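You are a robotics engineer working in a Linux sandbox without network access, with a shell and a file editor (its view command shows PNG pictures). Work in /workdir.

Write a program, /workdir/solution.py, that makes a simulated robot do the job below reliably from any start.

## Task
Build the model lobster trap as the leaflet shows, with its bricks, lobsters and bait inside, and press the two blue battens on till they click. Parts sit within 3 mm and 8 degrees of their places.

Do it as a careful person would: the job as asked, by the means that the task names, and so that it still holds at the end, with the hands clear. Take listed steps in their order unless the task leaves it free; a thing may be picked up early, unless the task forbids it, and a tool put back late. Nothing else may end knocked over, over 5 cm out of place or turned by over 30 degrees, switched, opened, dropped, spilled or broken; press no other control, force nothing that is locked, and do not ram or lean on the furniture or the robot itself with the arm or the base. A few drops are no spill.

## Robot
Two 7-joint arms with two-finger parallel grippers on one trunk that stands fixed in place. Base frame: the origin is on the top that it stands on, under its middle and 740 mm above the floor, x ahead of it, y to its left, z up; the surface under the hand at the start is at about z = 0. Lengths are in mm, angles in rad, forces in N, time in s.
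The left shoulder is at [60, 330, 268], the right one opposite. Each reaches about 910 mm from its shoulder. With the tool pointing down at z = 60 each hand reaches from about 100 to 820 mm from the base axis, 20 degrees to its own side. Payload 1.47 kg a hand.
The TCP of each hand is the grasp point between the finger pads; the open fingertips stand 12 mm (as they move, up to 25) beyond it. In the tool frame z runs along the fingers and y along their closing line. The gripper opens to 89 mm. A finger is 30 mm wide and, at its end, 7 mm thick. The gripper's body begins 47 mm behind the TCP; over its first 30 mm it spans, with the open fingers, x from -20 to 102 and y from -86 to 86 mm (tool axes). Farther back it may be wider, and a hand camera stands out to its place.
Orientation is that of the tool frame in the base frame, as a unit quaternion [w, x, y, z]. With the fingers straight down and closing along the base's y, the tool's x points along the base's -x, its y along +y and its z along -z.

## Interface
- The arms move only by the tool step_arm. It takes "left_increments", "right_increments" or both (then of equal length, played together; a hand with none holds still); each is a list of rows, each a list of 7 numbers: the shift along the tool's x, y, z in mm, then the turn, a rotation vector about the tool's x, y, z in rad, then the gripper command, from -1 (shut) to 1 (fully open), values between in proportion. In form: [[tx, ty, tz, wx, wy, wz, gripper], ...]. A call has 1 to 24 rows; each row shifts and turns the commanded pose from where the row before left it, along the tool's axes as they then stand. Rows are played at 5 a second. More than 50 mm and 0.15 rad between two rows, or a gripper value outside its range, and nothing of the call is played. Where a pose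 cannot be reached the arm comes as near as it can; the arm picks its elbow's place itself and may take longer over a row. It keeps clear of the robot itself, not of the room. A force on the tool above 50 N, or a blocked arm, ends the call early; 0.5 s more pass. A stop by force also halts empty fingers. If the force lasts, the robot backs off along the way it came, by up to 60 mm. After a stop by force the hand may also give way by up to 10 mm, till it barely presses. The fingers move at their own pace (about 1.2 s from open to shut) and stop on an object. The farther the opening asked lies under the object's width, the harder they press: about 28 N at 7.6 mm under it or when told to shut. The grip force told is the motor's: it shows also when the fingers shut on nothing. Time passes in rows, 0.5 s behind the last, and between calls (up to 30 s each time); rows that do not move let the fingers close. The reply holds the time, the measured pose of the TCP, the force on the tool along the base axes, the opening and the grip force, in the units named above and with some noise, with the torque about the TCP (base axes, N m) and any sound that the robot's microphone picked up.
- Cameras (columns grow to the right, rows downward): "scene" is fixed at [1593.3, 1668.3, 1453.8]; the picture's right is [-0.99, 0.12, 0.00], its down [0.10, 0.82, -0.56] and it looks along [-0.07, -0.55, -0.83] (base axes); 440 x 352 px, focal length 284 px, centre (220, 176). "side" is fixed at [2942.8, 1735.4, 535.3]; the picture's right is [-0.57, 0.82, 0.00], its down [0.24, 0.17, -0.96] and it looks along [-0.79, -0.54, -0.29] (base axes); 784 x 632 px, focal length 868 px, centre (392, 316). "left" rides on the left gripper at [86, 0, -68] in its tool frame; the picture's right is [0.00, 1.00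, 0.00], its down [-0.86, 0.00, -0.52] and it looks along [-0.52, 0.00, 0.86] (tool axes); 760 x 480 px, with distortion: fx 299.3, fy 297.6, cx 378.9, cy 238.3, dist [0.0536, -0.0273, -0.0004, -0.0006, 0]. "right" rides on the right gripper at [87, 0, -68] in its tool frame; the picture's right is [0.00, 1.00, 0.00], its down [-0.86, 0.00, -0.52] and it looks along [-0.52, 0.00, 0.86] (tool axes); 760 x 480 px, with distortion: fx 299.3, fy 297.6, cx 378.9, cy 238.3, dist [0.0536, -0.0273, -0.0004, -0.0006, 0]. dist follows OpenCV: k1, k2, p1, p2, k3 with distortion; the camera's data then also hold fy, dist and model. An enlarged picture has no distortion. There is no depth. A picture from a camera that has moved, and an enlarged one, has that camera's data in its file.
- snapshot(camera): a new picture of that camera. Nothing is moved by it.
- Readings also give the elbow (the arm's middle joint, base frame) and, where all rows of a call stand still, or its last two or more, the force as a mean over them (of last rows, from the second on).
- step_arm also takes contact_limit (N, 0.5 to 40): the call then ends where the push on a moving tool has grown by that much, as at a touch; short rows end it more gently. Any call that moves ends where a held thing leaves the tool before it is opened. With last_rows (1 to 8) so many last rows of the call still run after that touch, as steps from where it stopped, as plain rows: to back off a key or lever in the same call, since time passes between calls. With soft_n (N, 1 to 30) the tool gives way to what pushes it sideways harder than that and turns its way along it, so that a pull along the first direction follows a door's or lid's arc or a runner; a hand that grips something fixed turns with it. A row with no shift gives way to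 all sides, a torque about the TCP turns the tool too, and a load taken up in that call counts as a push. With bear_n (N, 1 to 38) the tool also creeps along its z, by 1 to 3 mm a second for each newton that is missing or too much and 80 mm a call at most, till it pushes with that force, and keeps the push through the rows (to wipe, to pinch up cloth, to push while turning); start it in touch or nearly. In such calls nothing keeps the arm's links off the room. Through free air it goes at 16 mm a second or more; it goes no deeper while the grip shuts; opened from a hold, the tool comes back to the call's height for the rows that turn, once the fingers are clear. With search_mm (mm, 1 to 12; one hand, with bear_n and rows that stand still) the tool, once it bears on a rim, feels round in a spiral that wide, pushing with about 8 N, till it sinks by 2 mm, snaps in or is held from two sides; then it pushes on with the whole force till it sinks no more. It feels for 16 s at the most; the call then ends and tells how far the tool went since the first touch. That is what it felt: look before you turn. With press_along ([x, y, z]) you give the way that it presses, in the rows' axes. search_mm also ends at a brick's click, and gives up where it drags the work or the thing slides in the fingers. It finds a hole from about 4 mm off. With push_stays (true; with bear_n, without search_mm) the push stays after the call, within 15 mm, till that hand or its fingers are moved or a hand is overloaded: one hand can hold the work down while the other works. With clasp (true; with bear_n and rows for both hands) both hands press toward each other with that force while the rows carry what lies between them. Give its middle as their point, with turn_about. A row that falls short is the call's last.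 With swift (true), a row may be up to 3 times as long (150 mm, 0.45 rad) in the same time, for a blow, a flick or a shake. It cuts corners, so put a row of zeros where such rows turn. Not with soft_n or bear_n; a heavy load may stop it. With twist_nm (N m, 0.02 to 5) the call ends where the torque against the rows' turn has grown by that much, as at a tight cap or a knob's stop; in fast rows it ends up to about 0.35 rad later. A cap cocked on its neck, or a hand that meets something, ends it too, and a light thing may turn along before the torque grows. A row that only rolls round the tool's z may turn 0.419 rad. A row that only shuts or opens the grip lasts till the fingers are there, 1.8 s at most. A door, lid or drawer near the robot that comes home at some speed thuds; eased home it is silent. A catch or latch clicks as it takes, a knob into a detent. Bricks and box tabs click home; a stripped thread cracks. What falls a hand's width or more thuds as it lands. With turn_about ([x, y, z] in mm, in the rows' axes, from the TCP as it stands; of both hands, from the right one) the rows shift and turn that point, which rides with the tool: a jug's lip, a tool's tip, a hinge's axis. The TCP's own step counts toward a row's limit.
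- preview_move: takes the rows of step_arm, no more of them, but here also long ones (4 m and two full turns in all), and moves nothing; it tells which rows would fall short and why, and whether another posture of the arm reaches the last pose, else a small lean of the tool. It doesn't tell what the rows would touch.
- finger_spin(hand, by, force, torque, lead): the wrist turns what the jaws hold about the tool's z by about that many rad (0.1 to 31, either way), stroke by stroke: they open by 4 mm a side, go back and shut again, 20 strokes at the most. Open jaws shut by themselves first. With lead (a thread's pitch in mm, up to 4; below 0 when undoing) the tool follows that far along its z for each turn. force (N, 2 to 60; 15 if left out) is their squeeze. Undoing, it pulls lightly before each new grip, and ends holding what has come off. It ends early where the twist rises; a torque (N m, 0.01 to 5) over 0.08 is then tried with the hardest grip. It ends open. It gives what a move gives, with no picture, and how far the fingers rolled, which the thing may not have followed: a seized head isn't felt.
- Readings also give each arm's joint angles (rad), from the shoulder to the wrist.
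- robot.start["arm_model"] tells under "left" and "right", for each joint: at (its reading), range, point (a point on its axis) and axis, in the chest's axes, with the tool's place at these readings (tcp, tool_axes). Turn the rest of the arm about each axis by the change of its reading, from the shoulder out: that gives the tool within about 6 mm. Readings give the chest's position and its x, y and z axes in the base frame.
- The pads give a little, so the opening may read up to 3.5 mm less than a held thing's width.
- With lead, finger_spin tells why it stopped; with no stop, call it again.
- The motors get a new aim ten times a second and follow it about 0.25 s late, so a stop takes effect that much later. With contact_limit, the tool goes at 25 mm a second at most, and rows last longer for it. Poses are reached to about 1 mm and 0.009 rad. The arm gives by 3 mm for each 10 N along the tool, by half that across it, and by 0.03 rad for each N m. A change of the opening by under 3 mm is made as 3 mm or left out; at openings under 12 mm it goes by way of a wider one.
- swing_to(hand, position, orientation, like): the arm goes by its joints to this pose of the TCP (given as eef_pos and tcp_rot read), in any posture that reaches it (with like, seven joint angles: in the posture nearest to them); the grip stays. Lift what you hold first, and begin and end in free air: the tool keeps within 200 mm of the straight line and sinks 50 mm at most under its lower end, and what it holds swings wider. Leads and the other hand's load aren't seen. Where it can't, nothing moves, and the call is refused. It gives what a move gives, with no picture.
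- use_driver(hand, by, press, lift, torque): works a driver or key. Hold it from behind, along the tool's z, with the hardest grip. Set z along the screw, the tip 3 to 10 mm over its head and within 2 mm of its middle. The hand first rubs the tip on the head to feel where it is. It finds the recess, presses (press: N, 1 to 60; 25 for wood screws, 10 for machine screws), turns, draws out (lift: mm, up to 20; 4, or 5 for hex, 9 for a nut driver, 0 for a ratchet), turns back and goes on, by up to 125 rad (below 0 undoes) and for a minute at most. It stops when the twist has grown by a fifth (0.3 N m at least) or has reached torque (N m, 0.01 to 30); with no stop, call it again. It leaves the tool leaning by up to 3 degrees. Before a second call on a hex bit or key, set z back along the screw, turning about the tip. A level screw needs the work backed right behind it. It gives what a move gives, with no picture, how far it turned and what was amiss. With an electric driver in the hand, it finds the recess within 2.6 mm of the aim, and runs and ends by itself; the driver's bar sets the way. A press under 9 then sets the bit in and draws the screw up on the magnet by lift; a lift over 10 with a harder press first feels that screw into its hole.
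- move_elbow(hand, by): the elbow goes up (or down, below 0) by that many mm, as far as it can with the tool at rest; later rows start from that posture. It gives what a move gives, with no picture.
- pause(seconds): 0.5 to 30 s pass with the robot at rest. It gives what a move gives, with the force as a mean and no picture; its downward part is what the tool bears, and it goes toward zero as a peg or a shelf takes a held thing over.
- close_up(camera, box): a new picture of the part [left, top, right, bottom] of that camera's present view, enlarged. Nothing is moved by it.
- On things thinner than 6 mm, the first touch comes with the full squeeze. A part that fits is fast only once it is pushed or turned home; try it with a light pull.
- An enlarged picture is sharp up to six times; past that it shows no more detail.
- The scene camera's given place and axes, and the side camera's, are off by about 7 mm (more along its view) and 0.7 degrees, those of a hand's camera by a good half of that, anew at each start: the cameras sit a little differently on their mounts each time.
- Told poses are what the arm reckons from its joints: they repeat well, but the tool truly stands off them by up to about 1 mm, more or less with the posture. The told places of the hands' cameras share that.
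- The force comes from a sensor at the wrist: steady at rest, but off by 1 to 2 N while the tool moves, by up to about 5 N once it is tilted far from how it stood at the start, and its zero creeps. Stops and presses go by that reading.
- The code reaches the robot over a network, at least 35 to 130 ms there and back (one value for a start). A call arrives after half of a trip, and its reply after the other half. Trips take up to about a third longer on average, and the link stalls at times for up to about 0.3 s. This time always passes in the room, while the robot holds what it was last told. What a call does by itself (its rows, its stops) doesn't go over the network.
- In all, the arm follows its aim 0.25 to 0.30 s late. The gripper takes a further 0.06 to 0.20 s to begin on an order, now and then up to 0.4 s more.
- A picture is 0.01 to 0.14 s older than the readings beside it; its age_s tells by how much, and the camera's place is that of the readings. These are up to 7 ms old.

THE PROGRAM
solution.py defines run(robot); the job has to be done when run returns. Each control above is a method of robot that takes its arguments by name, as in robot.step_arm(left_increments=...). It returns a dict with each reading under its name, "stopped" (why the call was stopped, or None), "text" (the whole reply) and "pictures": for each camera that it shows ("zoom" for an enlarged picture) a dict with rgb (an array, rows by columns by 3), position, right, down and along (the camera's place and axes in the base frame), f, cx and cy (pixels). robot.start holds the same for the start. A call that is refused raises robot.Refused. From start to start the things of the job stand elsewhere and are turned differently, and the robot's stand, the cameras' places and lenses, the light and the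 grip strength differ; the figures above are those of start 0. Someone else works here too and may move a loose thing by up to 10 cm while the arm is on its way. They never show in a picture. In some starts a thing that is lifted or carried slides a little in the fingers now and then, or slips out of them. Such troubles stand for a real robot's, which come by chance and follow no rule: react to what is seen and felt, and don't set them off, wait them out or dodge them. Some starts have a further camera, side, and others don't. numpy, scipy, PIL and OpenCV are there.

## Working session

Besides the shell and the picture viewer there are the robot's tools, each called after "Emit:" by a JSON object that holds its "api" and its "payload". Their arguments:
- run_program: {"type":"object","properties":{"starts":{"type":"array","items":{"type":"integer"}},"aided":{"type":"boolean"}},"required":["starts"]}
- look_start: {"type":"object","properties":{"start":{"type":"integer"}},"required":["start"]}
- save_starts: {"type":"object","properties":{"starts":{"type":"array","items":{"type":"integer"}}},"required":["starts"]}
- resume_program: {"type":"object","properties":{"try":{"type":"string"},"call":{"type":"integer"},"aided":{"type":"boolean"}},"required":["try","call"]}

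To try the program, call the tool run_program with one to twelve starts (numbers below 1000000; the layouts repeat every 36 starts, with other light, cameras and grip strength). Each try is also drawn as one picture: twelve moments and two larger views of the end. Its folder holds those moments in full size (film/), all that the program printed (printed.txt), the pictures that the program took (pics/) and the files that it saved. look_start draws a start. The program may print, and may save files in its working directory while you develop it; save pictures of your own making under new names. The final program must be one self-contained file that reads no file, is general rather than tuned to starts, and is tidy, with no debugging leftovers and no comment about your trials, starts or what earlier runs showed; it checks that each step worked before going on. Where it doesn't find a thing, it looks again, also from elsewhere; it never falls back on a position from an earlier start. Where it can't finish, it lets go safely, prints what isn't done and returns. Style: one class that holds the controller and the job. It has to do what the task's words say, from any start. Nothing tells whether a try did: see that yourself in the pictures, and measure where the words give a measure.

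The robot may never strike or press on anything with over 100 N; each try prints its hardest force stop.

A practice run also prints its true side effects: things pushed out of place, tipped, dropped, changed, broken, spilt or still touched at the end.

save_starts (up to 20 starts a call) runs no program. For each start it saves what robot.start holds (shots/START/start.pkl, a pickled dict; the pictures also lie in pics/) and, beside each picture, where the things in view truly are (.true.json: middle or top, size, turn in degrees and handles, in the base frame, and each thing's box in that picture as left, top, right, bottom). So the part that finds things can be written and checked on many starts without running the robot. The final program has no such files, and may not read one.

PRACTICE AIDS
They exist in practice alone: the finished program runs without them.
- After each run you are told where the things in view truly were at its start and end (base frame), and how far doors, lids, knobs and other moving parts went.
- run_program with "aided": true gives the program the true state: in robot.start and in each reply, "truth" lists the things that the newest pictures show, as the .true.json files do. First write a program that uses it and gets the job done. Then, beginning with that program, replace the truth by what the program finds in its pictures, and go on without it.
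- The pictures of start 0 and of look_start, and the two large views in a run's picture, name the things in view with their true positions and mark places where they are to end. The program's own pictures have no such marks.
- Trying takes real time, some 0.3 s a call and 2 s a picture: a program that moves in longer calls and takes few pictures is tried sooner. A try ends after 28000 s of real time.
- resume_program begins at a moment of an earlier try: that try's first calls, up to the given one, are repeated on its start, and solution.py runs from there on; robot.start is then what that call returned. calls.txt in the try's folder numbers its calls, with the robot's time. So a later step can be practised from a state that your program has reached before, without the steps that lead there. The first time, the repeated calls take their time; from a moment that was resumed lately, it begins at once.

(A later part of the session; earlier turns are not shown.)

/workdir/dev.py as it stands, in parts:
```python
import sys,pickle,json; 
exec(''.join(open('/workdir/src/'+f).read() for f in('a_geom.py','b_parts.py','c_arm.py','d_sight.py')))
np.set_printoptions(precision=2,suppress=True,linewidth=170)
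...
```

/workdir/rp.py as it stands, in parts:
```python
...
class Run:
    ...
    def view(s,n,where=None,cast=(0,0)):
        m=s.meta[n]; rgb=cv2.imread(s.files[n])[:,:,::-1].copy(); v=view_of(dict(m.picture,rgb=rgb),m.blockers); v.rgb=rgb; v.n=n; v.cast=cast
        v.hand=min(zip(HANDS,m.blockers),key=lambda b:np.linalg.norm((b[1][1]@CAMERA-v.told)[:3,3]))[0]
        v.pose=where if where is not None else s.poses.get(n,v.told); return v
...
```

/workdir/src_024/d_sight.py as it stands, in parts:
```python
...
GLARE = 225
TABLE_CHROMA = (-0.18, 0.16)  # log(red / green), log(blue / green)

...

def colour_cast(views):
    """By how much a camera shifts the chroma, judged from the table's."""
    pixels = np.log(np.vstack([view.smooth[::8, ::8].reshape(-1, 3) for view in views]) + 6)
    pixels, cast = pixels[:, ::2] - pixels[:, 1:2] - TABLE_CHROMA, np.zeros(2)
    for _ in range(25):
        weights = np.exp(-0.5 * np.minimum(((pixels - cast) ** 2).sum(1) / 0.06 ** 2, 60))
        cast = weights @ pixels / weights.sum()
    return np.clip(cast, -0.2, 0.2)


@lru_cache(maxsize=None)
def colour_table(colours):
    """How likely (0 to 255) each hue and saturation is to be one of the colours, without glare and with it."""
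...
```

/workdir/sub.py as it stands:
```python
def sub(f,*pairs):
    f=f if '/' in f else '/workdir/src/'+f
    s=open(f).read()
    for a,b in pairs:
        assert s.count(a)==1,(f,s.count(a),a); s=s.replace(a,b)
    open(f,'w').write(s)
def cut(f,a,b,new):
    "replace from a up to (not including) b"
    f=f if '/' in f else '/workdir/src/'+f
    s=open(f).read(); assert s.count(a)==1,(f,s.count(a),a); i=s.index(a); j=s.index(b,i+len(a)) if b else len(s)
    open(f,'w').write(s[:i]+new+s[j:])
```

View /workdir/v/a.png

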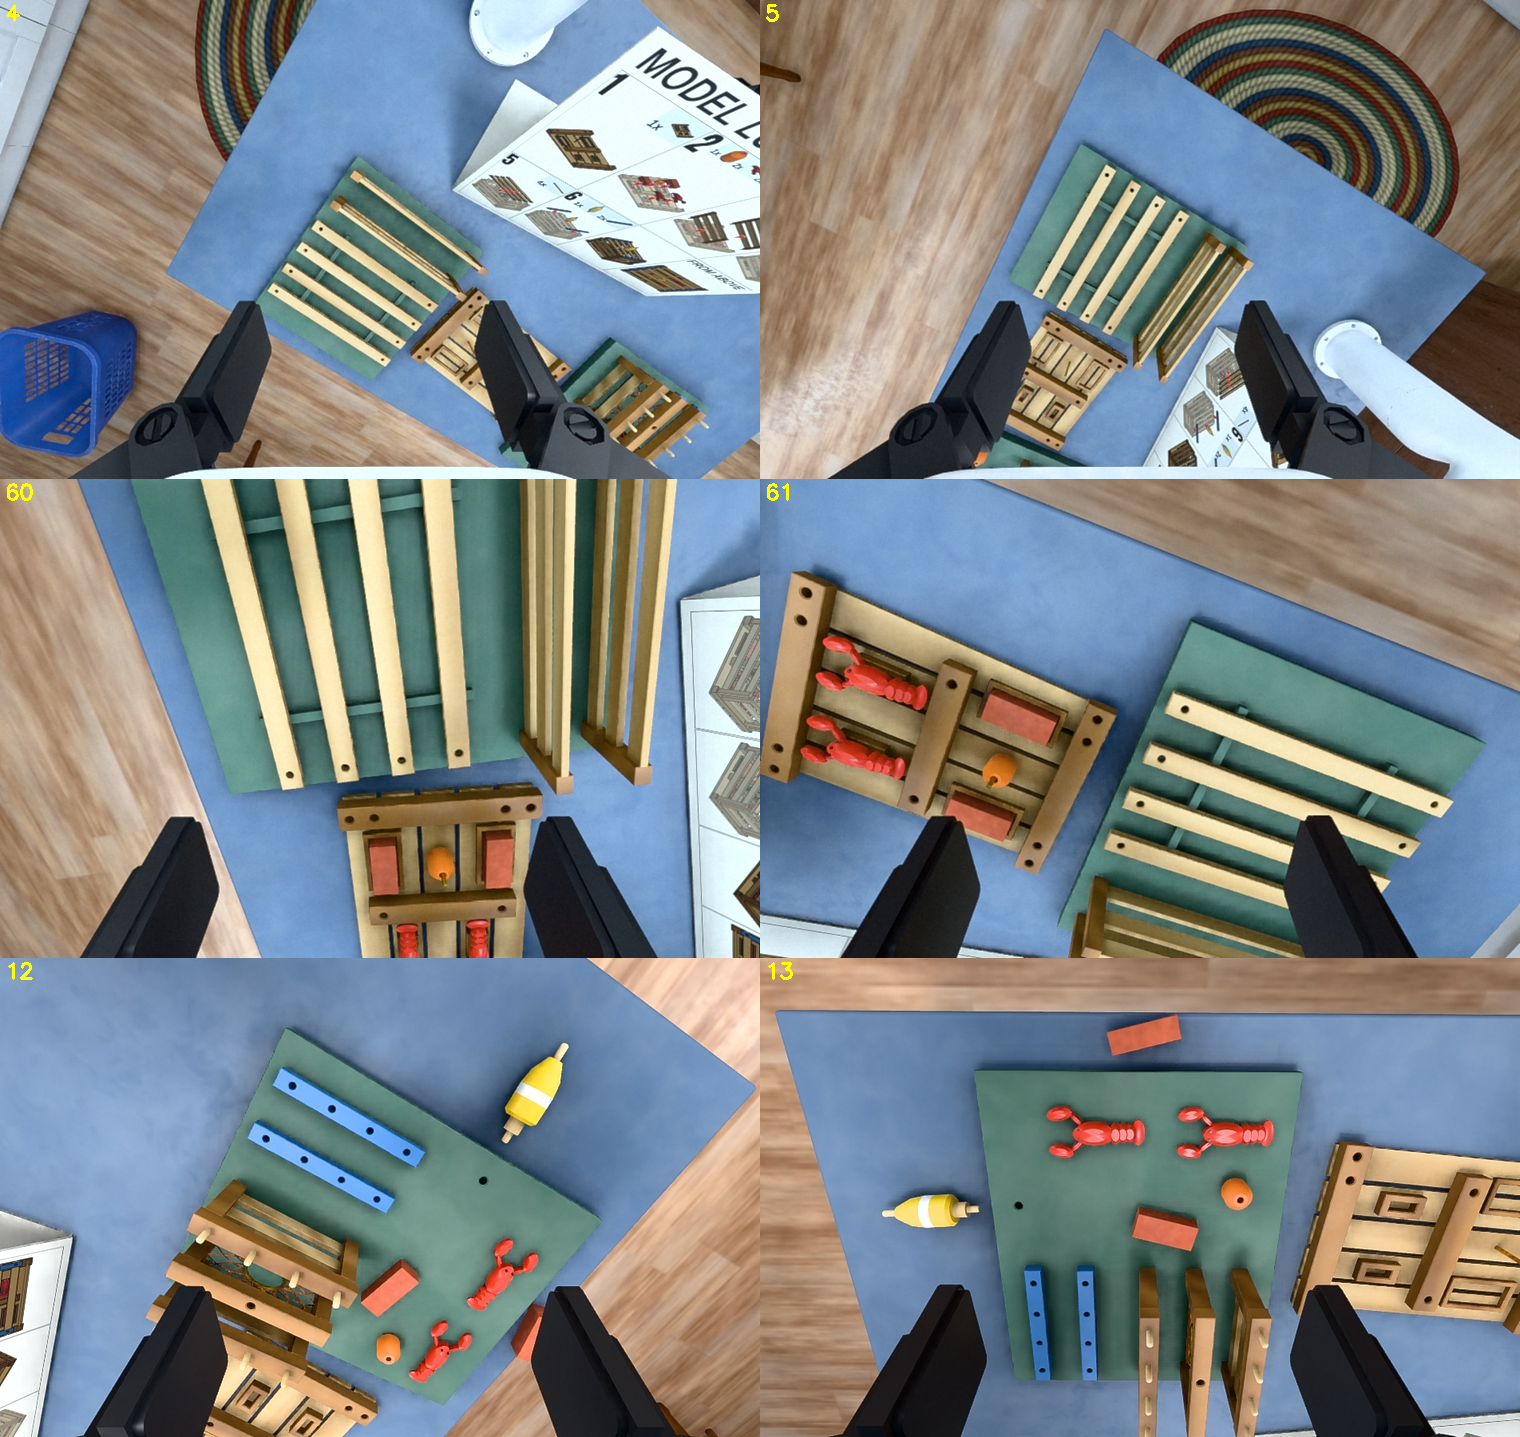

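```bash
cd /workdir && export OPENBLAS_NUM_THREADS=1; cat > t40.py <<'E'
from rp import *
import re
def modes(views):
    px=np.log(np.vstack([v.smooth[::6,::6].reshape(-1,3) for v in views])+6); val=px.max(1)
    ch=px[:,::2]-px[:,1:2]
    H,xe,ye=np.histogram2d(ch[:,0],ch[:,1],bins=120,range=[[-.9,.9],[-.9,.9]]); H=cv2.GaussianBlur(H,(0,0),2)
    r,c=np.nonzero((H==cv2.dilate(H,np.ones((5,5))))&(H>0.1*H.max())); o=np.argsort(-H[r,c])
    return ' '.join('(%.2f %.2f|%.0f)'%(xe[r[k]]+.0075,ye[c[k]]+.0075,H[r[k],c[k]]) for k in o[:5])
for d in sys.argv[1:]:
    R=Run(d.split('/')[-1])
    for h,ns in (('L',range(4)),('R',range(4,8))):
        vs=[R.view(n) for n in ns]
        print(d[5:],h,colour_cast(vs)+TABLE_CHROMA,modes(vs))
E
python t40.py runs/024_start* runs/023_start*
```

```text
024_start57 L [-0.15  0.13] (0.26 -0.28|248) (-0.14 0.13|198) (0.02 -0.05|149) (-0.23 -0.17|42)
024_start57 R [-0.18  0.16] (-0.17 0.16|260) (0.01 -0.05|189) (0.25 -0.26|146) (-0.26 -0.16|52)
024_start58 L [-0.16  0.14] (-0.17 0.14|167) (0.25 -0.29|138) (0.01 -0.08|120) (-0.28 -0.20|27)
024_start58 R [-0.13  0.12] (-0.14 0.13|158) (0.04 -0.10|118) (0.29 -0.34|87) (-0.25 -0.22|27)
024_start60 L [-0.11  0.12] (-0.11 0.11|211) (0.31 -0.34|166) (0.05 -0.10|94) (-0.20 -0.22|40)
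024_start60 R [-0.17  0.15] (-0.16 0.14|262) (0.01 -0.07|136) (0.26 -0.32|99) (-0.25 -0.19|47) (0.10 -0.20|29)
024_start61 L [-0.21  0.22] (-0.22 0.22|252) (0.20 -0.19|219) (-0.02 0.01|113) (-0.29 -0.08|57)
024_start61 R [-0.08  0.05] (-0.29 0.26|235) (0.14 -0.16|180) (-0.08 0.05|135) (-0.37 -0.05|47)
024_start67 L [-0.19  0.14] (-0.19 0.14|264) (0.22 -0.26|199) (-0.01 -0.07|136) (-0.28 -0.17|56)
024_start67 R [-0.19  0.17] (-0.01 -0.01|256) (-0.19 0.17|233) (0.23 -0.25|175) (-0.28 -0.14|43)
024_start68 L [-0.12  0.14] (-0.13 0.14|193) (0.28 -0.28|159) (0.04 -0.07|127) (-0.22 -0.17|39)
024_start68 R [-0.12  0.17] (-0.13 0.17|176) (0.04 -0.04|172) (0.29 -0.29|123) (-0.23 -0.13|37)
024_start69 L [-0.16  0.17] (-0.16 0.17|199) (0.25 -0.26|170) (0.02 -0.05|97) (-0.01 0.02|80) (-0.26 -0.14|40)
024_start69 R [-0.1   0.14] (-0.11 0.14|246) (0.08 -0.08|140) (0.32 -0.31|105) (-0.22 -0.19|39)
024_start70 L [-0.19  0.15] (-0.01 -0.05|143) (0.26 -0.31|131) (-0.20 0.16|125) (-0.31 -0.17|30) (0.07 -0.19|22)
024_start70 R [-0.21  0.15] (-0.01 -0.07|193) (-0.20 0.14|136) (0.26 -0.34|112) (-0.35 -0.19|25)
024_start71 L [-0.17  0.18] (0.23 -0.23|188) (-0.17 0.19|178) (-0.02 0.05|115) (-0.01 -0.02|107) (-0.25 -0.10|50)
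024_start71 R [-0.16  0.19] (-0.16 0.19|196) (0.02 -0.02|166) (0.26 -0.23|116) (-0.23 -0.11|51)
024_start74 L [-0.09  0.09] (-0.10 0.10|169) (0.34 -0.37|157) (0.01 -0.01|105) (-0.19 -0.20|36)
024_start74 R [-0.2   0.17] (-0.20 0.17|192) (-0.02 -0.04|176) (0.23 -0.31|103) (-0.31 -0.14|41) (0.08 -0.17|35)
024_start75 L [-0.16  0.13] (0.25 -0.29|192) (-0.16 0.14|107) (0.02 -0.07|69) (-0.23 -0.17|53)
024_start75 R [-0.14  0.12] (-0.14 0.11|198) (0.01 -0.08|166) (0.28 -0.34|91) (0.08 -0.22|40) (0.16 -0.35|39)
024_start89 L [-0.11  0.11] (-0.11 0.11|222) (0.29 -0.34|133) (0.05 -0.10|119) (0.02 -0.02|107) (-0.17 -0.19|51)
024_start89 R [-0.09  0.1 ] (-0.10 0.10|227) (0.08 -0.11|138) (0.34 -0.40|95) (-0.16 -0.22|40)
023_start100 L [-0.11  0.1 ] (-0.11 0.11|206) (0.29 -0.32|179) (0.01 -0.07|91) (-0.20 -0.20|43)
023_start100 R [-0.12  0.13] (-0.13 0.13|254) (0.04 -0.07|165) (0.29 -0.32|128) (-0.22 -0.19|44)
023_start102 L [-0.29  0.22] (0.14 -0.22|152) (-0.29 0.23|105) (-0.01 -0.04|98) (-0.19 0.13|75) (-0.41 -0.10|22)
023_start102 R [-0.16  0.11] (-0.14 0.10|136) (0.04 -0.10|119) (0.19 -0.28|115) (-0.25 0.20|84) (-0.05 0.01|73)
023_start132 L [-0.1   0.09] (0.29 -0.34|161) (-0.13 0.13|113) (-0.05 0.05|103) (0.08 -0.14|86) (-0.23 -0.22|28)
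023_start132 R [-0.11  0.09] (-0.11 0.08|187) (0.05 -0.11|111) (0.25 -0.32|109) (-0.26 -0.19|19)
023_start133 L [-0.22  0.15] (-0.22 0.14|226) (0.19 -0.28|174) (-0.01 -0.01|136) (-0.31 -0.17|45)
023_start133 R [-0.22  0.16] (-0.22 0.16|197) (-0.02 -0.05|178) (0.22 -0.29|132) (-0.31 -0.17|41)
023_start137 L [-0.15  0.1 ] (-0.14 0.10|159) (0.02 -0.11|131) (0.28 -0.38|123) (-0.23 -0.23|30)
023_start137 R [-0.21  0.13] (-0.22 0.14|221) (-0.02 -0.08|165) (0.23 -0.37|78) (-0.31 -0.20|32)
023_start19 L [-0.11  0.13] (-0.10 0.11|165) (0.23 -0.25|136) (0.07 -0.08|106) (-0.13 -0.20|41)
023_start19 R [-0.12  0.13] (-0.11 0.13|227) (-0.01 -0.01|129) (0.23 -0.28|102) (-0.14 -0.19|45)
023_start21 L [-0.08  0.07] (-0.08 0.07|211) (0.31 -0.35|208) (0.07 -0.11|100) (-0.16 -0.22|44)
023_start21 R [-0.16  0.14] (-0.16 0.14|252) (0.02 -0.07|163) (0.25 -0.31|114) (-0.23 -0.17|54)
023_start26 L [-0.17  0.16] (-0.17 0.16|267) (0.25 -0.25|200) (0.02 -0.05|137) (-0.25 -0.16|60)
023_start26 R [-0.2   0.16] (-0.01 -0.04|243) (-0.20 0.16|221) (0.22 -0.26|168) (-0.28 -0.16|41)
023_start27 L [-0.18  0.17] (-0.19 0.17|226) (0.23 -0.25|223) (0.01 -0.04|118) (-0.26 -0.14|50)
023_start27 R [-0.21  0.19] (-0.20 0.19|226) (-0.01 -0.02|185) (0.23 -0.25|147) (-0.29 -0.13|48)
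023_start39 L [-0.11  0.12] (0.28 -0.28|230) (-0.11 0.13|171) (-0.19 -0.16|70) (0.02 0.01|59)
023_start39 R [-0.15  0.18] (-0.16 0.19|248) (0.02 -0.04|200) (0.29 -0.31|101) (-0.22 -0.14|41)
023_start53 L [-0.21  0.22] (-0.20 0.22|221) (0.20 -0.19|184) (-0.02 0.01|179) (-0.29 -0.08|54)
023_start53 R [-0.18  0.19] (-0.17 0.19|240) (0.01 -0.01|218) (0.25 -0.23|163) (-0.28 -0.11|43)
023_start59 L [-0.1  0.1] (0.29 -0.32|206) (-0.11 0.11|125) (0.05 -0.08|68) (-0.17 -0.17|60)
023_start59 R [-0.07  0.09] (-0.07 0.10|254) (0.08 -0.10|176) (0.35 -0.38|88) (-0.14 -0.20|39)
```

```bash
cd /workdir && ls shots | tr '\n' ' '; ls shots/100 shots/100/pics; df -h . | tail -1; ls
```

```text
0 1 10 100 101 102 103 104 105 106 107 108 109 11 110 111 112 113 114 115 116 117 118 119 12 120 121 122 123 124 125 126 127 128 129 13 130 131 132 133 134 135 136 137 138 139 14 140 141 142 143 144 145 146 147 148 149 15 150 151 152 153 154 155 156 157 158 159 16 17 18 19 2 20 21 22 23 24 25 26 27 28 29 3 30 31 32 33 34 35 4 5 6 7 8 9 shots/100:
pics
start.pkl

shots/100/pics:
000_left.json
000_left.png
000_left.true.json
000_right.json
000_right.png
000_right.true.json
000_scene.json
000_scene.png
000_scene.true.json
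000_side.json
000_side.png
000_side.true.json
/dev/vda        252G  9.1G   73G  12% /
__pycache__
acc.py
build.py
cols.pkl
colstat.py
cr.py
cs.py
cs2.py
dev.py
grid.py
lg.sh
meas_floor.py
meas_parts.py
measure.py
mont.py
old_geom.py
pics
refit.py
rp.py
runlist.txt
runs
shots
sm.sh
solution.py
src
src_012
src_015
src_019
src_023
src_024
start0
sub.py
t1.py
t10.py
t11.py
t12.py
t13.py
t14.py
t15.py
t16.py
t17.py
t18.py
t19.py
t2.py
t20.py
t21.py
t22.py
t23.py
t24.py
t25.py
t26.py
t27.py
t28.py
t29.py
t3.py
t30.py
t31.py
t32.py
t33.py
t34.py
t35.py
t36.py
t37.py
t38.py
t39.py
t39.sh
t4.py
t40.py
t41.py
t42.py
t5.py
t6.py
t7.py
t8.py
t9.py
t_all.py
t_arm.py
t_col.py
t_col2.py
t_col3.py
t_fall.py
t_plan.py
t_short.py
t_stock.py
t_survey.py
truthsum.py
truthsum2.py
v
xlib.py
```

```bash
cd /workdir && export OPENBLAS_NUM_THREADS=1; python - <<'E'
from sub import *
sub('d_sight.py',("TABLE_CHROMA = (-0.18, 0.16)  # log(red / green), log(blue / green)","CHROMAS = (-0.18, 0.16), (-0.27, -0.16)  # log(red / green) and log(blue / green) of the table and of the trays"))
cut('d_sight.py','def colour_cast(views):','@lru_cache(maxsize=None)\ndef colour_table','''def colour_cast(views):
    """By how much a camera shifts the chroma, judged from the table's and the trays' together."""
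    pixels = np.log(np.vstack([view.smooth[::6, ::6].reshape(-1, 3) for view in views]) + 6)
    chroma, ticks = pixels[:, ::2] - pixels[:, 1:2], np.linspace(-0.355, 0.355, 72)
    table, tray = (cv2.GaussianBlur(np.histogram2d(*(chroma - known).T, ticks)[0], (0, 0), 4) for known in CHROMAS)
    return ticks[list(np.unravel_index(np.argmax(table * np.sqrt(tray)), table.shape))] + 0.005


''')
E
sed -i 's/colour_cast(vs)+TABLE_CHROMA,modes(vs)/colour_cast(vs)+CHROMAS[0],modes(vs)[:70]/' t40.py; python t40.py runs/024_start* runs/023_start1{00,02,32,9} runs/019_* runs/015_*| cut -c1-110
```

```text
024_start57 L [-0.15  0.14] (0.26 -0.28|248) (-0.14 0.13|198) (0.02 -0.05|149) (-0.23 -0.17|42)
024_start57 R [-0.18  0.16] (-0.17 0.16|260) (0.01 -0.05|189) (0.25 -0.26|146) (-0.26 -0.16|52)
024_start58 L [-0.17  0.14] (-0.17 0.14|167) (0.25 -0.29|138) (0.01 -0.08|120) (-0.28 -0.20|27)
024_start58 R [-0.14  0.12] (-0.14 0.13|158) (0.04 -0.10|118) (0.29 -0.34|87) (-0.25 -0.22|27)
024_start60 L [-0.11  0.11] (-0.11 0.11|211) (0.31 -0.34|166) (0.05 -0.10|94) (-0.20 -0.22|40)
024_start60 R [-0.16  0.14] (-0.16 0.14|262) (0.01 -0.07|136) (0.26 -0.32|99) (-0.25 -0.19|47) (0.
024_start61 L [-0.21  0.23] (-0.22 0.22|252) (0.20 -0.19|219) (-0.02 0.01|113) (-0.29 -0.08|57)
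024_start61 R [-0.28  0.26] (-0.29 0.26|235) (0.14 -0.16|180) (-0.08 0.05|135) (-0.37 -0.05|47)
024_start67 L [-0.19  0.14] (-0.19 0.14|264) (0.22 -0.26|199) (-0.01 -0.07|136) (-0.28 -0.17|56)
024_start67 R [-0.19  0.17] (-0.01 -0.01|256) (-0.19 0.17|233) (0.23 -0.25|175) (-0.28 -0.14|43)
024_start68 L [-0.13  0.14] (-0.13 0.14|193) (0.28 -0.28|159) (0.04 -0.07|127) (-0.22 -0.17|39)
024_start68 R [-0.13  0.17] (-0.13 0.17|176) (0.04 -0.04|172) (0.29 -0.29|123) (-0.23 -0.13|37)
024_start69 L [-0.16  0.17] (-0.16 0.17|199) (0.25 -0.26|170) (0.02 -0.05|97) (-0.01 0.02|80) (-0.
024_start69 R [-0.11  0.14] (-0.11 0.14|246) (0.08 -0.08|140) (0.32 -0.31|105) (-0.22 -0.19|39)
024_start70 L [-0.2   0.16] (-0.01 -0.05|143) (0.26 -0.31|131) (-0.20 0.16|125) (-0.31 -0.17|30) (
024_start70 R [-0.22  0.15] (-0.01 -0.07|193) (-0.20 0.14|136) (0.26 -0.34|112) (-0.35 -0.19|25)
024_start71 L [-0.17  0.19] (0.23 -0.23|188) (-0.17 0.19|178) (-0.02 0.05|115) (-0.01 -0.02|107) (
024_start71 R [-0.16  0.2 ] (-0.16 0.19|196) (0.02 -0.02|166) (0.26 -0.23|116) (-0.23 -0.11|51)
024_start74 L [-0.1  0.1] (-0.10 0.10|169) (0.34 -0.37|157) (0.01 -0.01|105) (-0.19 -0.20|36)
024_start74 R [-0.21  0.18] (-0.20 0.17|192) (-0.02 -0.04|176) (0.23 -0.31|103) (-0.31 -0.14|41) (
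024_start75 L [-0.16  0.14] (0.25 -0.29|192) (-0.16 0.14|107) (0.02 -0.07|69) (-0.23 -0.17|53)
024_start75 R [-0.15  0.13] (-0.14 0.11|198) (0.01 -0.08|166) (0.28 -0.34|91) (0.08 -0.22|40) (0.1
024_start89 L [-0.11  0.12] (-0.11 0.11|222) (0.29 -0.34|133) (0.05 -0.10|119) (0.02 -0.02|107) (-
024_start89 R [-0.09  0.1 ] (-0.10 0.10|227) (0.08 -0.11|138) (0.34 -0.40|95) (-0.16 -0.22|40)
023_start100 L [-0.11  0.11] (-0.11 0.11|206) (0.29 -0.32|179) (0.01 -0.07|91) (-0.20 -0.20|43)
023_start100 R [-0.12  0.13] (-0.13 0.13|254) (0.04 -0.07|165) (0.29 -0.32|128) (-0.22 -0.19|44)
023_start102 L [-0.3   0.23] (0.14 -0.22|152) (-0.29 0.23|105) (-0.01 -0.04|98) (-0.19 0.13|75) (-0
023_start102 R [-0.15  0.11] (-0.14 0.10|136) (0.04 -0.10|119) (0.19 -0.28|115) (-0.25 0.20|84) (-0
023_start132 L [-0.12  0.11] (0.29 -0.34|161) (-0.13 0.13|113) (-0.05 0.05|103) (0.08 -0.14|86) (-0
023_start132 R [-0.11  0.09] (-0.11 0.08|187) (0.05 -0.11|111) (0.25 -0.32|109) (-0.26 -0.19|19)
023_start19 L [-0.09  0.12] (-0.10 0.11|165) (0.23 -0.25|136) (0.07 -0.08|106) (-0.13 -0.20|41)
023_start19 R [-0.1   0.13] (-0.11 0.13|227) (-0.01 -0.01|129) (0.23 -0.28|102) (-0.14 -0.19|45)
019_start12 L [-0.11  0.06] (-0.14 0.10|163) (0.04 -0.14|109) (0.31 -0.40|96) (-0.16 -0.29|30) (0.
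019_start12 R [-0.1   0.06] (-0.16 0.10|157) (0.04 -0.13|143) (0.29 -0.46|75) (-0.16 -0.29|36) (0.
019_start13 L [-0.15  0.13] (-0.16 0.14|184) (0.02 -0.10|121) (0.25 -0.31|105) (-0.23 -0.19|28)
019_start13 R [-0.12  0.11] (-0.11 0.11|174) (0.05 -0.10|174) (0.32 -0.41|73) (-0.22 -0.22|27)
019_start14 L [-0.14  0.1 ] (-0.14 0.10|234) (0.26 -0.34|154) (0.02 -0.10|135) (-0.22 -0.22|42)
019_start14 R [-0.17  0.12] (-0.17 0.11|238) (0.01 -0.08|179) (0.25 -0.34|130) (-0.25 -0.19|43)
019_start15 L [-0.19  0.2 ] (-0.19 0.19|267) (0.23 -0.22|196) (0.01 -0.02|107) (-0.28 -0.11|53)
019_start15 R [-0.23  0.23] (-0.23 0.23|226) (-0.04 0.02|176) (0.20 -0.19|175) (-0.31 -0.08|45)
019_start16 L [-0.18  0.14] (-0.17 0.14|211) (0.22 -0.28|164) (-0.01 -0.08|107) (-0.26 -0.17|46)
019_start16 R [-0.1   0.11] (-0.10 0.11|221) (0.07 -0.10|165) (0.32 -0.35|101) (-0.19 -0.22|46)
019_start17 L [-0.24  0.21] (-0.23 0.20|228) (0.19 -0.22|174) (-0.04 -0.02|126) (-0.32 -0.10|54)
019_start17 R [-0.22  0.19] (-0.22 0.19|235) (0.22 -0.26|157) (-0.02 -0.01|152) (-0.29 -0.11|44)
019_start18 L [-0.22  0.17] (-0.22 0.16|204) (0.20 -0.26|190) (-0.04 -0.05|94) (-0.31 -0.14|37)
019_start18 R [-0.2   0.15] (-0.02 -0.05|217) (-0.20 0.16|209) (0.23 -0.31|125) (-0.29 -0.16|43)
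019_start19 L [-0.09  0.12] (-0.10 0.11|164) (0.23 -0.25|134) (0.07 -0.08|106) (-0.13 -0.20|41)
019_start19 R [-0.1   0.13] (-0.11 0.13|226) (-0.01 -0.01|130) (0.23 -0.28|102) (-0.14 -0.19|45)
019_start20 L [-0.12  0.13] (-0.11 0.13|243) (0.29 -0.31|184) (0.05 -0.10|127) (-0.22 -0.20|40)
019_start20 R [-0.12  0.15] (-0.13 0.16|287) (0.31 -0.32|135) (0.05 -0.04|134) (-0.20 -0.16|45)
019_start23 L [-0.19  0.2 ] (0.23 -0.23|239) (-0.19 0.19|165) (-0.02 0.01|71) (-0.28 -0.10|67)
019_start23 R [-0.18  0.18] (-0.19 0.17|283) (0.01 -0.04|208) (0.26 -0.29|120) (-0.26 -0.13|39)
019_start3 L [-0.15  0.18] (0.26 -0.28|194) (-0.16 0.17|115) (0.02 -0.01|109) (-0.22 -0.13|57)
019_start3 R [-0.14  0.14] (-0.14 0.14|263) (0.04 -0.07|242) (0.31 -0.38|71) (-0.23 -0.17|34)
019_start6 L [-0.15  0.16] (-0.16 0.16|219) (0.01 -0.07|177) (0.26 -0.28|176) (-0.23 -0.16|47)
019_start6 R [-0.15  0.19] (-0.16 0.19|247) (-0.01 0.01|155) (0.25 -0.25|139) (-0.23 -0.11|41)
015_start1 L [-0.18  0.16] (-0.17 0.16|208) (0.23 -0.28|164) (0.01 -0.05|133) (-0.28 -0.16|37)
015_start1 R [-0.14  0.13] (-0.14 0.13|194) (0.02 -0.07|139) (0.28 -0.34|125) (0.13 -0.22|39) (-0
015_start10 L [-0.15  0.11] (-0.16 0.10|163) (0.25 -0.34|159) (0.01 -0.10|109) (-0.23 -0.20|38)
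015_start10 R [-0.21  0.15] (-0.22 0.14|225) (-0.05 -0.05|153) (0.19 -0.29|89) (-0.29 -0.16|50)
015_start11 L [-0.21  0.2 ] (-0.20 0.20|164) (0.23 -0.25|148) (-0.01 -0.02|131) (-0.29 -0.11|35)
015_start11 R [-0.21  0.16] (-0.01 -0.07|174) (-0.20 0.16|124) (0.28 -0.35|113) (-0.32 -0.16|33)
015_start12 L [-0.11  0.06] (-0.14 0.10|164) (0.04 -0.14|109) (0.31 -0.41|98) (-0.14 -0.29|30) (0.
015_start12 R [-0.1   0.06] (-0.16 0.10|157) (0.04 -0.13|142) (0.29 -0.46|76) (-0.16 -0.29|36) (0.
015_start23 L [-0.19  0.2 ] (0.22 -0.22|239) (-0.19 0.19|167) (-0.02 0.01|72) (-0.28 -0.10|67)
015_start23 R [-0.18  0.18] (-0.19 0.17|282) (0.01 -0.04|206) (0.26 -0.29|119) (-0.26 -0.13|38)
015_start3 L [-0.15  0.18] (0.26 -0.28|195) (-0.16 0.17|115) (0.02 -0.01|110) (-0.22 -0.13|58)
015_start3 R [-0.14  0.14] (-0.14 0.14|262) (0.04 -0.07|245) (0.31 -0.38|72) (-0.23 -0.17|34)
015_start4 L [-0.17  0.14] (-0.17 0.16|195) (0.25 -0.29|132) (-0.01 -0.05|124) (-0.28 -0.19|34) (
015_start4 R [-0.05  0.11] (-0.05 0.13|172) (0.11 -0.10|140) (0.40 -0.35|112) (-0.16 -0.23|28)
015_start6 L [-0.15  0.16] (-0.16 0.16|219) (0.01 -0.07|180) (0.26 -0.28|174) (-0.23 -0.16|47)
015_start6 R [-0.15  0.19] (-0.16 0.19|247) (-0.01 0.01|154) (0.25 -0.25|139) (-0.23 -0.11|41)
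015_start9 L [-0.23  0.19] (-0.04 -0.01|191) (-0.23 0.20|185) (0.20 -0.23|161) (-0.32 -0.13|39)
015_start9 R [-0.24  0.18] (-0.23 0.17|220) (-0.04 -0.04|217) (0.20 -0.28|154) (-0.34 -0.14|35)
```

```bash
cd /workdir && awk '$1>=128 && $1<=262' runs/024_start58/log.txt | sed 's/  */ /g; s/^\([0-9]*\) [0-9]* [0-9]* [0-9]*/\1/' | cut -c1-200 | head -150
```

```text
128 > step l 14 [571.9 -6.9 170.6] e [-0.1 0. -0.3] F [0. 0.4 0.3] g 56.0 q3 -0.40 q7 0.44 L28 
129 > move l 0 14.295037628645332 [571.9 -6.8 170.6] e [-0.1 -0.1 -0.3] F [0.1 0.3 0.3] g 56.0 q3 -0.40 q7 0.44 L28 
129 watch right brick [572.01 -6.87 23. ] [ 0. 0. -12.61]
131 #63 floor [47] sh 0.81 ti 0.92 n 976 d [-0.03 0.79 -0. ] deg [ 0.1 -0.03 0.03]
131 #64 floor [46] sh 0.77 ti 0.93 n 809 d [-0.13 -1.29 0.01] deg [-0.03 0. -0.07]
131 #65 brick [46, 47] sh 0.87 ti 1.00 n 124 d [-0.54 -0.21 -0.48] deg [-0.04 0.14 -0.05]
131 #66 brick [46, 47] sh 0.86 ti 1.00 n 123 d [-0.78 -0.15 -0.64] deg [-0.03 -0.96 -0.02]
132 > step l 24 8 [572.2 -7.1 55.6] e [-0.1 -0.1 -5.5] F [ 0.2 0.2 -0.1] g 56.0 q3 -0.34 q7 0.42 L20 
133 > step l 1 8 [572.4 -6.8 50.9] e [ 0.1 -0.4 -0.8] F [-0.1 0.1 0.6] g 56.0 q3 -0.34 q7 0.42 L19 
135 #67 floor [48, 49] sh 0.80 ti 0.92 n 877 d [ 0.04 0.14 -0.2 ] deg [ 0. 0.07 -0.01]
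135 #68 brick [48, 49] sh 0.94 ti 1.00 n 120 d [-0.2 -0.12 -0.76] deg [-0.01 0.74 -0.01]
135 #69 brick [48, 49] sh 0.93 ti 1.00 n 120 d [-0.57 0.06 -1.15] deg [-0.02 1.58 -0.07]
135 lower [572.25 -6.98 36.56] False
136 > step l 3 8 [572.3 -7.2 44.4] e [0. 0.2 0.7] F [ 0. -0.3 -0.3] g 56.0 q3 -0.34 q7 0.41 L19 
137 > step l 4 6 [572.5 -7.3 36.9] e [ 0.3 0.3 -1.8] F [-0.1 0.5 2.6] g 56.0 q3 -0.33 q7 0.41 L18 
137 release
138 > step l 1 [572.4 -7.3 35.9] e [ 0.2 0.3 -0.8] F [0.1 0.1 0.7] g 61.2 q3 -0.33 q7 0.41 L18 
139 > step l 12 [571.9 -7.2 162. ] e [-0.3 0.2 -1.1] F [0.1 0. 0.6] g 61.2 q3 -0.37 q7 0.46 L29 
139 confirm left [-57.4 -53. 5. ]
141 #70 floor [51] sh 0.81 ti 0.89 n 895 d [ 0.19 1.15 -0.03] deg [ 0.1 -0.03 0.07]
141 #71 floor [50] sh 0.80 ti 0.89 n 989 d [ 0.05 -1.2 -0.03] deg [-0.06 0.01 -0.03]
141 #72 brick [50, 51] sh 0.89 ti 1.00 n 151 d [ 0.13 -0.33 0.13] deg [ 0.57 0.18 -0.37]
141 DONE brick
141 STATE 141 rss 324
141 fit_in brick [-57.4 53. 5. ]
141 fetch brick [-57.4 53. 5. ]
141 search brick
141 plan left 2.9 56 66 [691.78 297.01 12.7 ] z [ 0.5 0.12 -0.86] to [466.11 -7.15 14. ] z [ 0. -0. -1.] True
141 pick True
142 > step l 13 [687.4 295.8 164.7] e [-1.1 -0.5 -0.1] F [ 0. -0.1 0.3] g 66.1 q3 -0.60 q7 0.28 L38 
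143 > move l 0 16.01186375714019 [687.5 295.7 164.8] e [-1. -0.4 -0.1] F [ 0. -0.5 0.5] g 66.1 q3 -0.60 q7 0.28 L38 
143 watch right brick [466.11 -7.15 23. ] [ 0. -10. -14.61]
144 > step r 9 [ 494.2 -171.7 164.9] e [0.1 0.9 0.6] F [ 0. 0.2 -0.5] g 88.7 q3 -0.47 q7 1.35 L93 
145 #73 brick [52] sh 0.66 ti 1.00 n 98 d [ 0.35 0.54 -0.01] deg [-0. -0. 0.18]
146 > step l 21 8 [688.6 296. 60.3] e [ 0. -0.1 -0.5] F [ 0.1 -0.3 0.5] g 66.1 q3 -0.42 q7 0.25 L25 
147 #74 brick [53] sh 0.62 ti 1.00 n 98 d [-0.13 -0.26 -0.05] deg [ 0. -0.01 0.08]
148 > step l 2 8 [688.8 295.8 54. ] e [ 0.2 0.1 -0.1] F [-0.2 -0.1 0.2] g 66.1 q3 -0.41 q7 0.25 L24 
149 > step l 5 8 [688.6 295.7 37.3] e [-0.5 0.4 0.6] F [ 0. -0.5 0.2] g 66.1 q3 -0.38 q7 0.25 L20 
150 > step l 1 [688.4 295.6 37.2] e [-0.7 0.5 0.5] F [-0.4 -0.3 0.6] g 56.0 q3 -0.39 q7 0.25 L20 
151 > step l 12 [688.4 296.3 179.6] e [-0.1 -0.2 -0.3] F [-0.5 -0.3 0.3] g 56.0 q3 -0.61 q7 0.30 L40 
151 insert
152 > step l 24 [484.2 29. 172.1] e [-28.1 36.2 0.2] F [0. 0. 0.] g 56.0 q3 -0.02 q7 -2.06 L50 
153 > step l 6 [456.2 -8.1 171.5] e [-0.1 -1. 0.8] F [0.3 0. 0. ] g 56.0 q3 0.07 q7 -2.42 L48 
153 watch right brick [466.11 -7.15 23. ] [ 0. -10. -14.61]
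155 #75 floor [55] sh 0.83 ti 0.90 n 982 d [-0.21 0.87 -0.06] deg [ 0.14 -0.01 0.05]
155 #76 floor [54] sh 0.79 ti 0.92 n 866 d [ 0.36 -0.67 -0.24] deg [-0.05 0.06 0.07]
155 #77 brick [54, 55] sh 0.44 ti 0.92 n 145 d [ 0.71 -0.04 -0.71] deg [ 0.05 0.3 -0.02]
155 #78 brick [54, 55] sh 0.46 ti 0.92 n 144 d [ 0.66 -0.05 -0.68] deg [ 0.08 1.17 -0.08]
155 #79 brick [54, 55] sh 0.66 ti 1.00 n 135 d [-1.27 0.15 4.97] deg [ 0.26 27.99 -0.03]
156 > step l 24 8 [450.2 -7.3 54.8] e [ -7.2 -0.2 -12.9] F [-0.4 -0.3 -0.4] g 56.0 q3 -0.25 q7 -1.66 L42 
157 > step l 3 8 [450. -6.3 40.3] e [-0.2 0.8 -0.2] F [-0.2 -0.7 -0.7] g 56.0 q3 -0.34 q7 -1.48 L40 
159 #80 floor [56, 57] sh 0.78 ti 0.87 n 844 d [ 0.1 -0.09 0.16] deg [0.02 0.06 0.04]
159 #81 brick [56, 57] sh 0.58 ti 1.00 n 135 d [-0.89 -0.04 -0.22] deg [-0.04 -0.09 0. ]
159 #82 brick [56, 57] sh 0.42 ti 1.00 n 135 d [-2.07 0. -1.01] deg [-0.01 4.15 0.06]
159 lower [450.94 -7.24 26.47] False
160 > step l 3 8 [450.1 -7.6 37.8] e [-0.6 -0.4 -2.9] F [-1. -0.6 0.7] g 56.0 q3 -0.35 q7 -1.44 L39 stopped in row 3 (left hand): TOUCH
161 > step l 6 6 [450. -7.3 37.7] e [ -5.1 -0.1 -11.7] F [-1. 0.1 1.1] g 56.0 q3 -0.35 q7 -1.44 L39 stopped in row 3 (left hand): TOUCH
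162 > step l 2 [450.2 -6.8 43. ] e [-0.3 0.5 -0.2] F [ 0. -0.2 -0.3] g 56.0 q3 -0.35 q7 -1.45 L40 
163 > step l 1 8 [451.3 -7.6 40.5] e [-0.3 -0.4 0.1] F [ 0. -0.7 0. ] g 56.0 q3 -0.33 q7 -1.49 L40 
165 #83 floor [58, 59] sh 0.75 ti 0.85 n 846 d [ 0.09 -0.21 0.16] deg [-0.01 0.05 0.01]
165 #84 brick [58, 59] sh 0.57 ti 1.00 n 134 d [-0.09 0.04 0.51] deg [ 0.06 -0.13 0.07]
165 #85 brick [58, 59] sh 0.61 ti 1.00 n 135 d [-2.46 0.02 -1.32] deg [-0.04 10.13 0.15]
165 lower [451.24 -7.44 25.52] True
166 > step l 3 8 [450.1 -7.5 39. ] e [-2.2 -0.1 -4.6] F [-0.8 -1.2 1.3] g 56.0 q3 -0.51 q7 -1.12 L39 stopped in row 3 (left hand): TOUCH
167 > step l 7 6 [450.8 -6.8 38.7] e [ -8.7 0.6 -11.9] F [-0.4 0.2 1.7] g 56.0 q3 -0.52 q7 -1.10 L39 stopped in row 3 (left hand): TOUCH
168 > step l 4 [447.9 -5.8 33.3] e [5.5 1. 2.8] F [ 3.6 -1.8 6.4] g 56.0 q3 -0.50 q7 -1.01 L39 the left tool went since the first touch: [-2.4, 2.1, -5.3]
169 > step l 2 [444.9 -3. 33.5] e [5.3 2.7 2.1] F [ 0.6 -1.3 -0.7] g 56.0 q3 -0.50 q7 -1.03 L39 
170 > step l 2 8 [451.8 -7.8 40.4] e [-1. -0.4 -0.3] F [-0.6 -0.4 -0.1] g 56.0 q3 -0.52 q7 -0.95 L40 
172 #86 floor [60, 61] sh 0.71 ti 0.76 n 791 d [4.32 2.35 0.27] deg [-0.07 -0.04 0.18]
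172 #87 brick [60, 61] sh 0.49 ti 1.00 n 135 d [-0.77 -0.03 0.12] deg [-0.23 0.1 0.07]
172 #88 brick [60, 61] sh 0.32 ti 0.95 n 126 d [-2.73 0.03 0.21] deg [-0.02 9.53 0.13]
172 #89 brick [60, 61] sh 0.19 ti 1.00 n 122 d [-1.11 -0.04 -2.56] deg [ -0.11 -14.36 0.09]
172 lower [456.49 -5.3 25.66] True
173 > step l 4 8 [453.6 -7. 38.6] e [-0.5 -1.7 -5.3] F [-0.4 -0.4 0. ] g 56.0 q3 -0.52 q7 -0.95 L39 stopped in row 4 (left hand): TOUCH
174 > step l 6 6 [453.4 -7. 38.5] e [ -6.4 -1.7 -13.2] F [-0.3 -0.4 0.5] g 56.0 q3 -0.51 q7 -0.95 L39 stopped in row 3 (left hand): TOUCH
175 > step l 4 [457.1 -2.5 38.3] e [-2.8 4.5 2.4] F [-4.9 2.8 15.5] g 56.0 q3 -0.50 q7 -0.95 L39 the left tool went since the first touch: [3.7, 4.7, -0.1]
176 > step l 2 [455.9 -2.3 39.1] e [3.5 0.2 2.6] F [-0.2 -0.4 -0.1] g 56.0 q3 -0.50 q7 -0.96 L39 
176 SETBACK the brick doesn't go into its seat
176 recover
177 > step r 2 [ 494.3 -171.8 164.9] e [ 0.1 0. -0. ] F [ 0. 0.1 -0.4] g 88.7 q3 -0.47 q7 1.35 L93 
178 > step l 12 [456.2 -2.2 166.4] e [-0.6 0.4 -0.5] F [-0.1 -0.4 -0.1] g 56.0 q3 -0.41 q7 -1.47 L57 
179 > step l 24 [668.2 263.6 168.7] e [-36.1 27.4 6.6] F [ 0.3 -0.3 0.2] g 56.0 q3 -0.69 q7 -0.34 L23 
180 > step l 6 [697.5 298.9 169.3] e [-0.4 -1.1 1.9] F [ 0.4 -0.2 0.2] g 56.0 q3 -0.69 q7 0.03 L-1 
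180 review [519.17 50.2 23. ]
180 inspect [519.17 50.2 20. ] 200 3
181 > step r 9 [535.4 -42.2 256.8] e [-0.3 0.1 0.5] F [ 0.3 0. -0.4] g 88.7 q3 -0.35 q7 1.96 L87 
183 > step r 15 [613.9 50.7 257.7] e [ 0.7 -0.5 -0.3] F [-0.1 0.1 -0.3] g 88.7 q3 -0.09 q7 0.63 L62 
185 > step r 24 [433.3 50. 258.1] e [-8. -0.2 -2.1] F [ 0.7 -0.1 -0.4] g 88.7 q3 0.41 q7 -2.20 L76 
186 > step r 4 [425.5 50.1 257.1] e [-0.4 -0.1 0.1] F [ 0.3 -0.3 -0.4] g 88.7 q3 0.43 q7 -2.33 L76 
187 #90 floor [62, 63, 64] sh 0.80 ti 0.78 n 1632 d [5.53 8.5 0. ] deg [ 0.04 -0.02 0.06]
187 fit_in brick [-57.4 53. 5. ]
187 insert
187 park right False 
188 > step r 19 [ 380.4 -520.8 379.8] e [-0.8 0.4 0.2] F [ 0.2 -0.2 -0.5] g 88.7 q3 -0.24 q7 -2.03 L86 
189 > step l 24 [489.8 38.5 165.7] e [-22.1 35.3 16.9] F [-0.5 -0.3 0.1] g 56.0 q3 -0.44 q7 -1.36 L58 
190 > step l 6 [462.2 3.8 165.4] e [-0.2 0.6 0.1] F [-0.4 -0.5 -0.2] g 56.0 q3 -0.37 q7 -1.46 L57 
190 watch right brick [476.66 3.26 23. ] [ -0.01 -14.63 -2.27]
191 > step r 24 [ 513.7 -206.4 310.6] e [ 0.9 -0.1 0.2] F [ 0.2 -0.1 -0.3] g 88.7 q3 0.54 q7 1.61 L86 
192 > step r 3 [ 513.7 -206.2 310.6] e [ 0.7 -0.1 0.2] F [ 0.2 -0.1 -0.3] g 88.7 q3 0.54 q7 1.61 L86 
194 #91 floor [66] sh 0.86 ti 0.86 n 1032 d [ 0.22 0.4 -0.08] deg [ 0.06 -0.01 0.01]
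194 #92 floor [65] sh 0.84 ti 0.92 n 917 d [ 0.61 -0.45 0.21] deg [-0.09 -0.04 0.02]
194 #93 brick [65, 66] sh 0.42 ti 1.00 n 116 d [0.1 0.01 0.27] deg [-0.01 0.04 0.07]
194 #94 brick [65, 66] sh 0.63 ti 1.00 n 140 d [2.71 0.1 2.6 ] deg [ -0.03 -10.35 0.19]
195 > step l 24 8 [462.5 3.5 49.2] e [-4.8 0.5 -8.1] F [ 0. 0.3 -0.2] g 56.0 q3 -0.43 q7 -1.52 L41 
196 > step l 2 8 [461.9 3.4 40. ] e [-0. 0.4 -0.3] F [-0.7 0. -0.1] g 56.0 q3 -0.43 q7 -1.52 L39 
198 #95 floor [67, 68] sh 0.78 ti 0.81 n 871 d [-0.02 0.12 -0.11] deg [0.01 0.01 0. ]
198 #96 brick [67, 68] sh 0.49 ti 1.00 n 141 d [-0.04 0.02 -0.58] deg [-0.03 -0.28 0.13]
198 #97 brick [67, 68] sh 0.48 ti 1.00 n 144 d [ 0.55 0.03 -0.18] deg [-0.08 -2.78 0.16]
198 #98 brick [67, 68] sh 0.63 ti 1.00 n 128 d [ 3.76 -0.08 -3.69] deg [-0.16 10.26 -0.02]
198 lower [455.85 3.18 25.67] False
199 > step l 4 8 [458.5 2.1 38.1] e [-4.5 -1.1 -1.5] F [-0.5 0. -0.1] g 56.0 q3 -0.62 q7 -1.25 L39 stopped in row 4 (left hand): TOUCH
200 > step l 6 6 [458.5 2.5 38. ] e [-10.6 -0.6 -9.3] F [-1. -0.9 0.7] g 56.0 q3 -0.67 q7 -1.18 L39 stopped in row 3 (left hand): TOUCH
201 > step l 2 [459.6 3.1 43.1] e [-1. 0.6 0.5] F [ 0. 0.1 -0.3] g 56.0 q3 -0.68 q7 -1.16 L40 
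202 > step l 2 8 [455.8 3. 40.3] e [-0.4 -0.2 -0.5] F [-0.3 -0.4 -0.3] g 56.0 q3 -0.76 q7 -0.96 L40 
204 #99 floor [69, 70] sh 0.79 ti 0.78 n 879 d [ 0.57 -0.06 0.3 ] deg [-0.04 0.02 0.11]
204 #100 brick [69, 70] sh 0.46 ti 1.00 n 126 d [-0.33 0.03 0.05] deg [-0.09 0.3 0.11]
204 #101 brick [69, 70] sh 0.46 ti 1.00 n 126 d [-0.35 0.04 -0.04] deg [-0.09 0.84 0.14]
204 #102 brick [69, 70] sh 0.53 ti 1.00 n 129 d [ 0.25 0.02 -1.05] deg [-0.11 5.95 0.11]
204 lower [455.07 2.98 24.74] True
205 > step l 3 8 [454.1 2. 36.6] e [-1.6 -1. -3.1] F [-0.1 -0.5 -0.2] g 56.0 q3 -0.81 q7 -0.76 L39 stopped in row 3 (left hand): TOUCH
206 > step l 6 6 [454.2 2.7 36.4] e [ -8.5 -0.2 -10.1] F [-2.2 -0.8 0.6] g 56.0 q3 -0.81 q7 -0.74 L40 stopped in row 3 (left hand): TOUCH
207 > step l 4 [454.4 10.8 32.1] e [2.8 8.1 3.4] F [-5.6 2.9 12. ] g 56.0 q3 -0.80 q7 -0.64 L39 the left tool went since the first touch: [-1.1, 8.3, -4.2]
208 > step l 2 [455.1 10.5 32.8] e [ 2.4 -0.3 3.6] F [-0.2 -0.3 0.1] g 56.0 q3 -0.80 q7 -0.65 L39 
209 > step l 2 8 [455. 2.1 39.2] e [-0.3 -0.9 -0.4] F [-0.5 -0.5 0.2] g 56.0 q3 -0.80 q7 -0.68 L40 
211 #103 floor [71, 72] sh 0.75 ti 0.75 n 879 d [5.53 5.08 0.15] deg [-0.03 -0.1 0.26]
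211 #104 brick [71, 72] sh 0.39 ti 1.00 n 127 d [0.02 0.02 0.33] deg [ 0. -0.2 0.09]
211 #105 brick [71, 72] sh 0.48 ti 1.00 n 129 d [-0.39 0.04 1.01] deg [ 0.01 -3.79 0.13]
211 #106 brick [71, 72] sh 0.48 ti 0.93 n 127 d [-9.47 0.05 1.9 ] deg [-0.02 7.94 0.08]
211 lower [461.91 7.74 25.25] True
212 > step l 5 8 [460.8 6.4 36.4] e [-0.9 -1.3 -2.7] F [-0.9 0.3 2.3] g 56.0 q3 -0.78 q7 -0.80 L39 stopped in row 5 (left hand): TOUCH
213 > step l 6 6 [460.3 6.6 35.9] e [ -6.6 -1.1 -10.3] F [-0.3 -0.1 0.9] g 56.0 q3 -0.78 q7 -0.77 L39 stopped in row 3 (left hand): TOUCH
214 > step l 4 [455.5 7.4 32.2] e [ 6. 0.8 -0.4] F [ 1.1 -1.7 7.6] g 56.3 q3 -0.75 q7 -0.71 L39 the left tool went since the first touch: [-4.4, 1.0, -3.3]
215 > step l 2 [454.5 8.5 33.2] e [3.4 1.1 2.3] F [ 0.5 -0.1 -0.4] g 56.3 q3 -0.75 q7 -0.72 L39 
215 SETBACK the brick doesn't go into its seat
215 recover
216 > step r 2 [ 513.7 -206.2 310.6] e [0. 0. 0.] F [ 0.3 -0.1 -0.4] g 88.7 q3 0.54 q7 1.61 L86 
217 > step l 12 [453.8 7.9 165.4] e [ 0.4 -0.4 -0.4] F [-0.2 -0.4 0. ] g 56.3 q3 -0.70 q7 -1.33 L59 
217 park right False 
218 > step r 14 [ 380.1 -520. 379.8] e [-0.1 -0.1 0.2] F [ 0.4 -0.4 -0.3] g 88.7 q3 0.08 q7 1.53 L89 
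219 > step l 14 [453.8 7.5 355.5] e [-0.1 -0.4 -0.1] F [ 0.1 -0.1 0.4] g 56.3 q3 -0.60 q7 -1.76 L70 
219 swing left [629.45 302.83 364.58] 0.0
220 > swin l 0 [392.3 57.4 355.2] e [ 45.8 50.7 -40.1] F [-0.4 -0.2 0.3] g 56.3 q3 -0.56 q7 -1.65 L77 
221 > swin l 0 [489.7 309.3 364.3] e [-82.3 250.4 57.9] F [-0.2 -0.2 0.1] g 56.3 q3 -0.55 q7 0.25 L58 
222 > swin l 0 [629.5 303. 364.3] e [133.9 34.1 -23. ] F [ 0.2 -0.2 0.7] g 56.3 q3 -0.02 q7 0.24 L6 
223 > step l 10 [705.1 299.2 173.4] e [0.4 0.1 1.1] F [0.7 0. 0.8] g 56.3 q3 -0.02 q7 0.23 L-4 the left upper arm leant on something, up to 7 N
223 review [529.32 60.98 23. ]
223 inspect [529.32 60.98 20. ] 200 3
224 > step r 18 [545.5 -32.2 256.6] e [0.4 0.2 0.8] F [ 0.5 -0.2 -0.7] g 88.7 q3 0.73 q7 2.22 L74 the left upper arm leant on something, up to 9 N
225 > move r 0 19.520242933946975 [545.7 -31.4 257.3] e [-0.2 -0.1 -0. ] F [ 0.3 -0.1 0. ] g 88.7 q3 0.57 q7 2.18 L72 the left upper arm leant on something, up to 11 N
227 > step r 18 [617.4 93.4 257. ] e [-0.3 -0.3 0.3] F [0.5 0.1 0. ] g 88.7 q3 0.73 q7 0.53 L57 the left upper arm leant on something, up to 6 N
```

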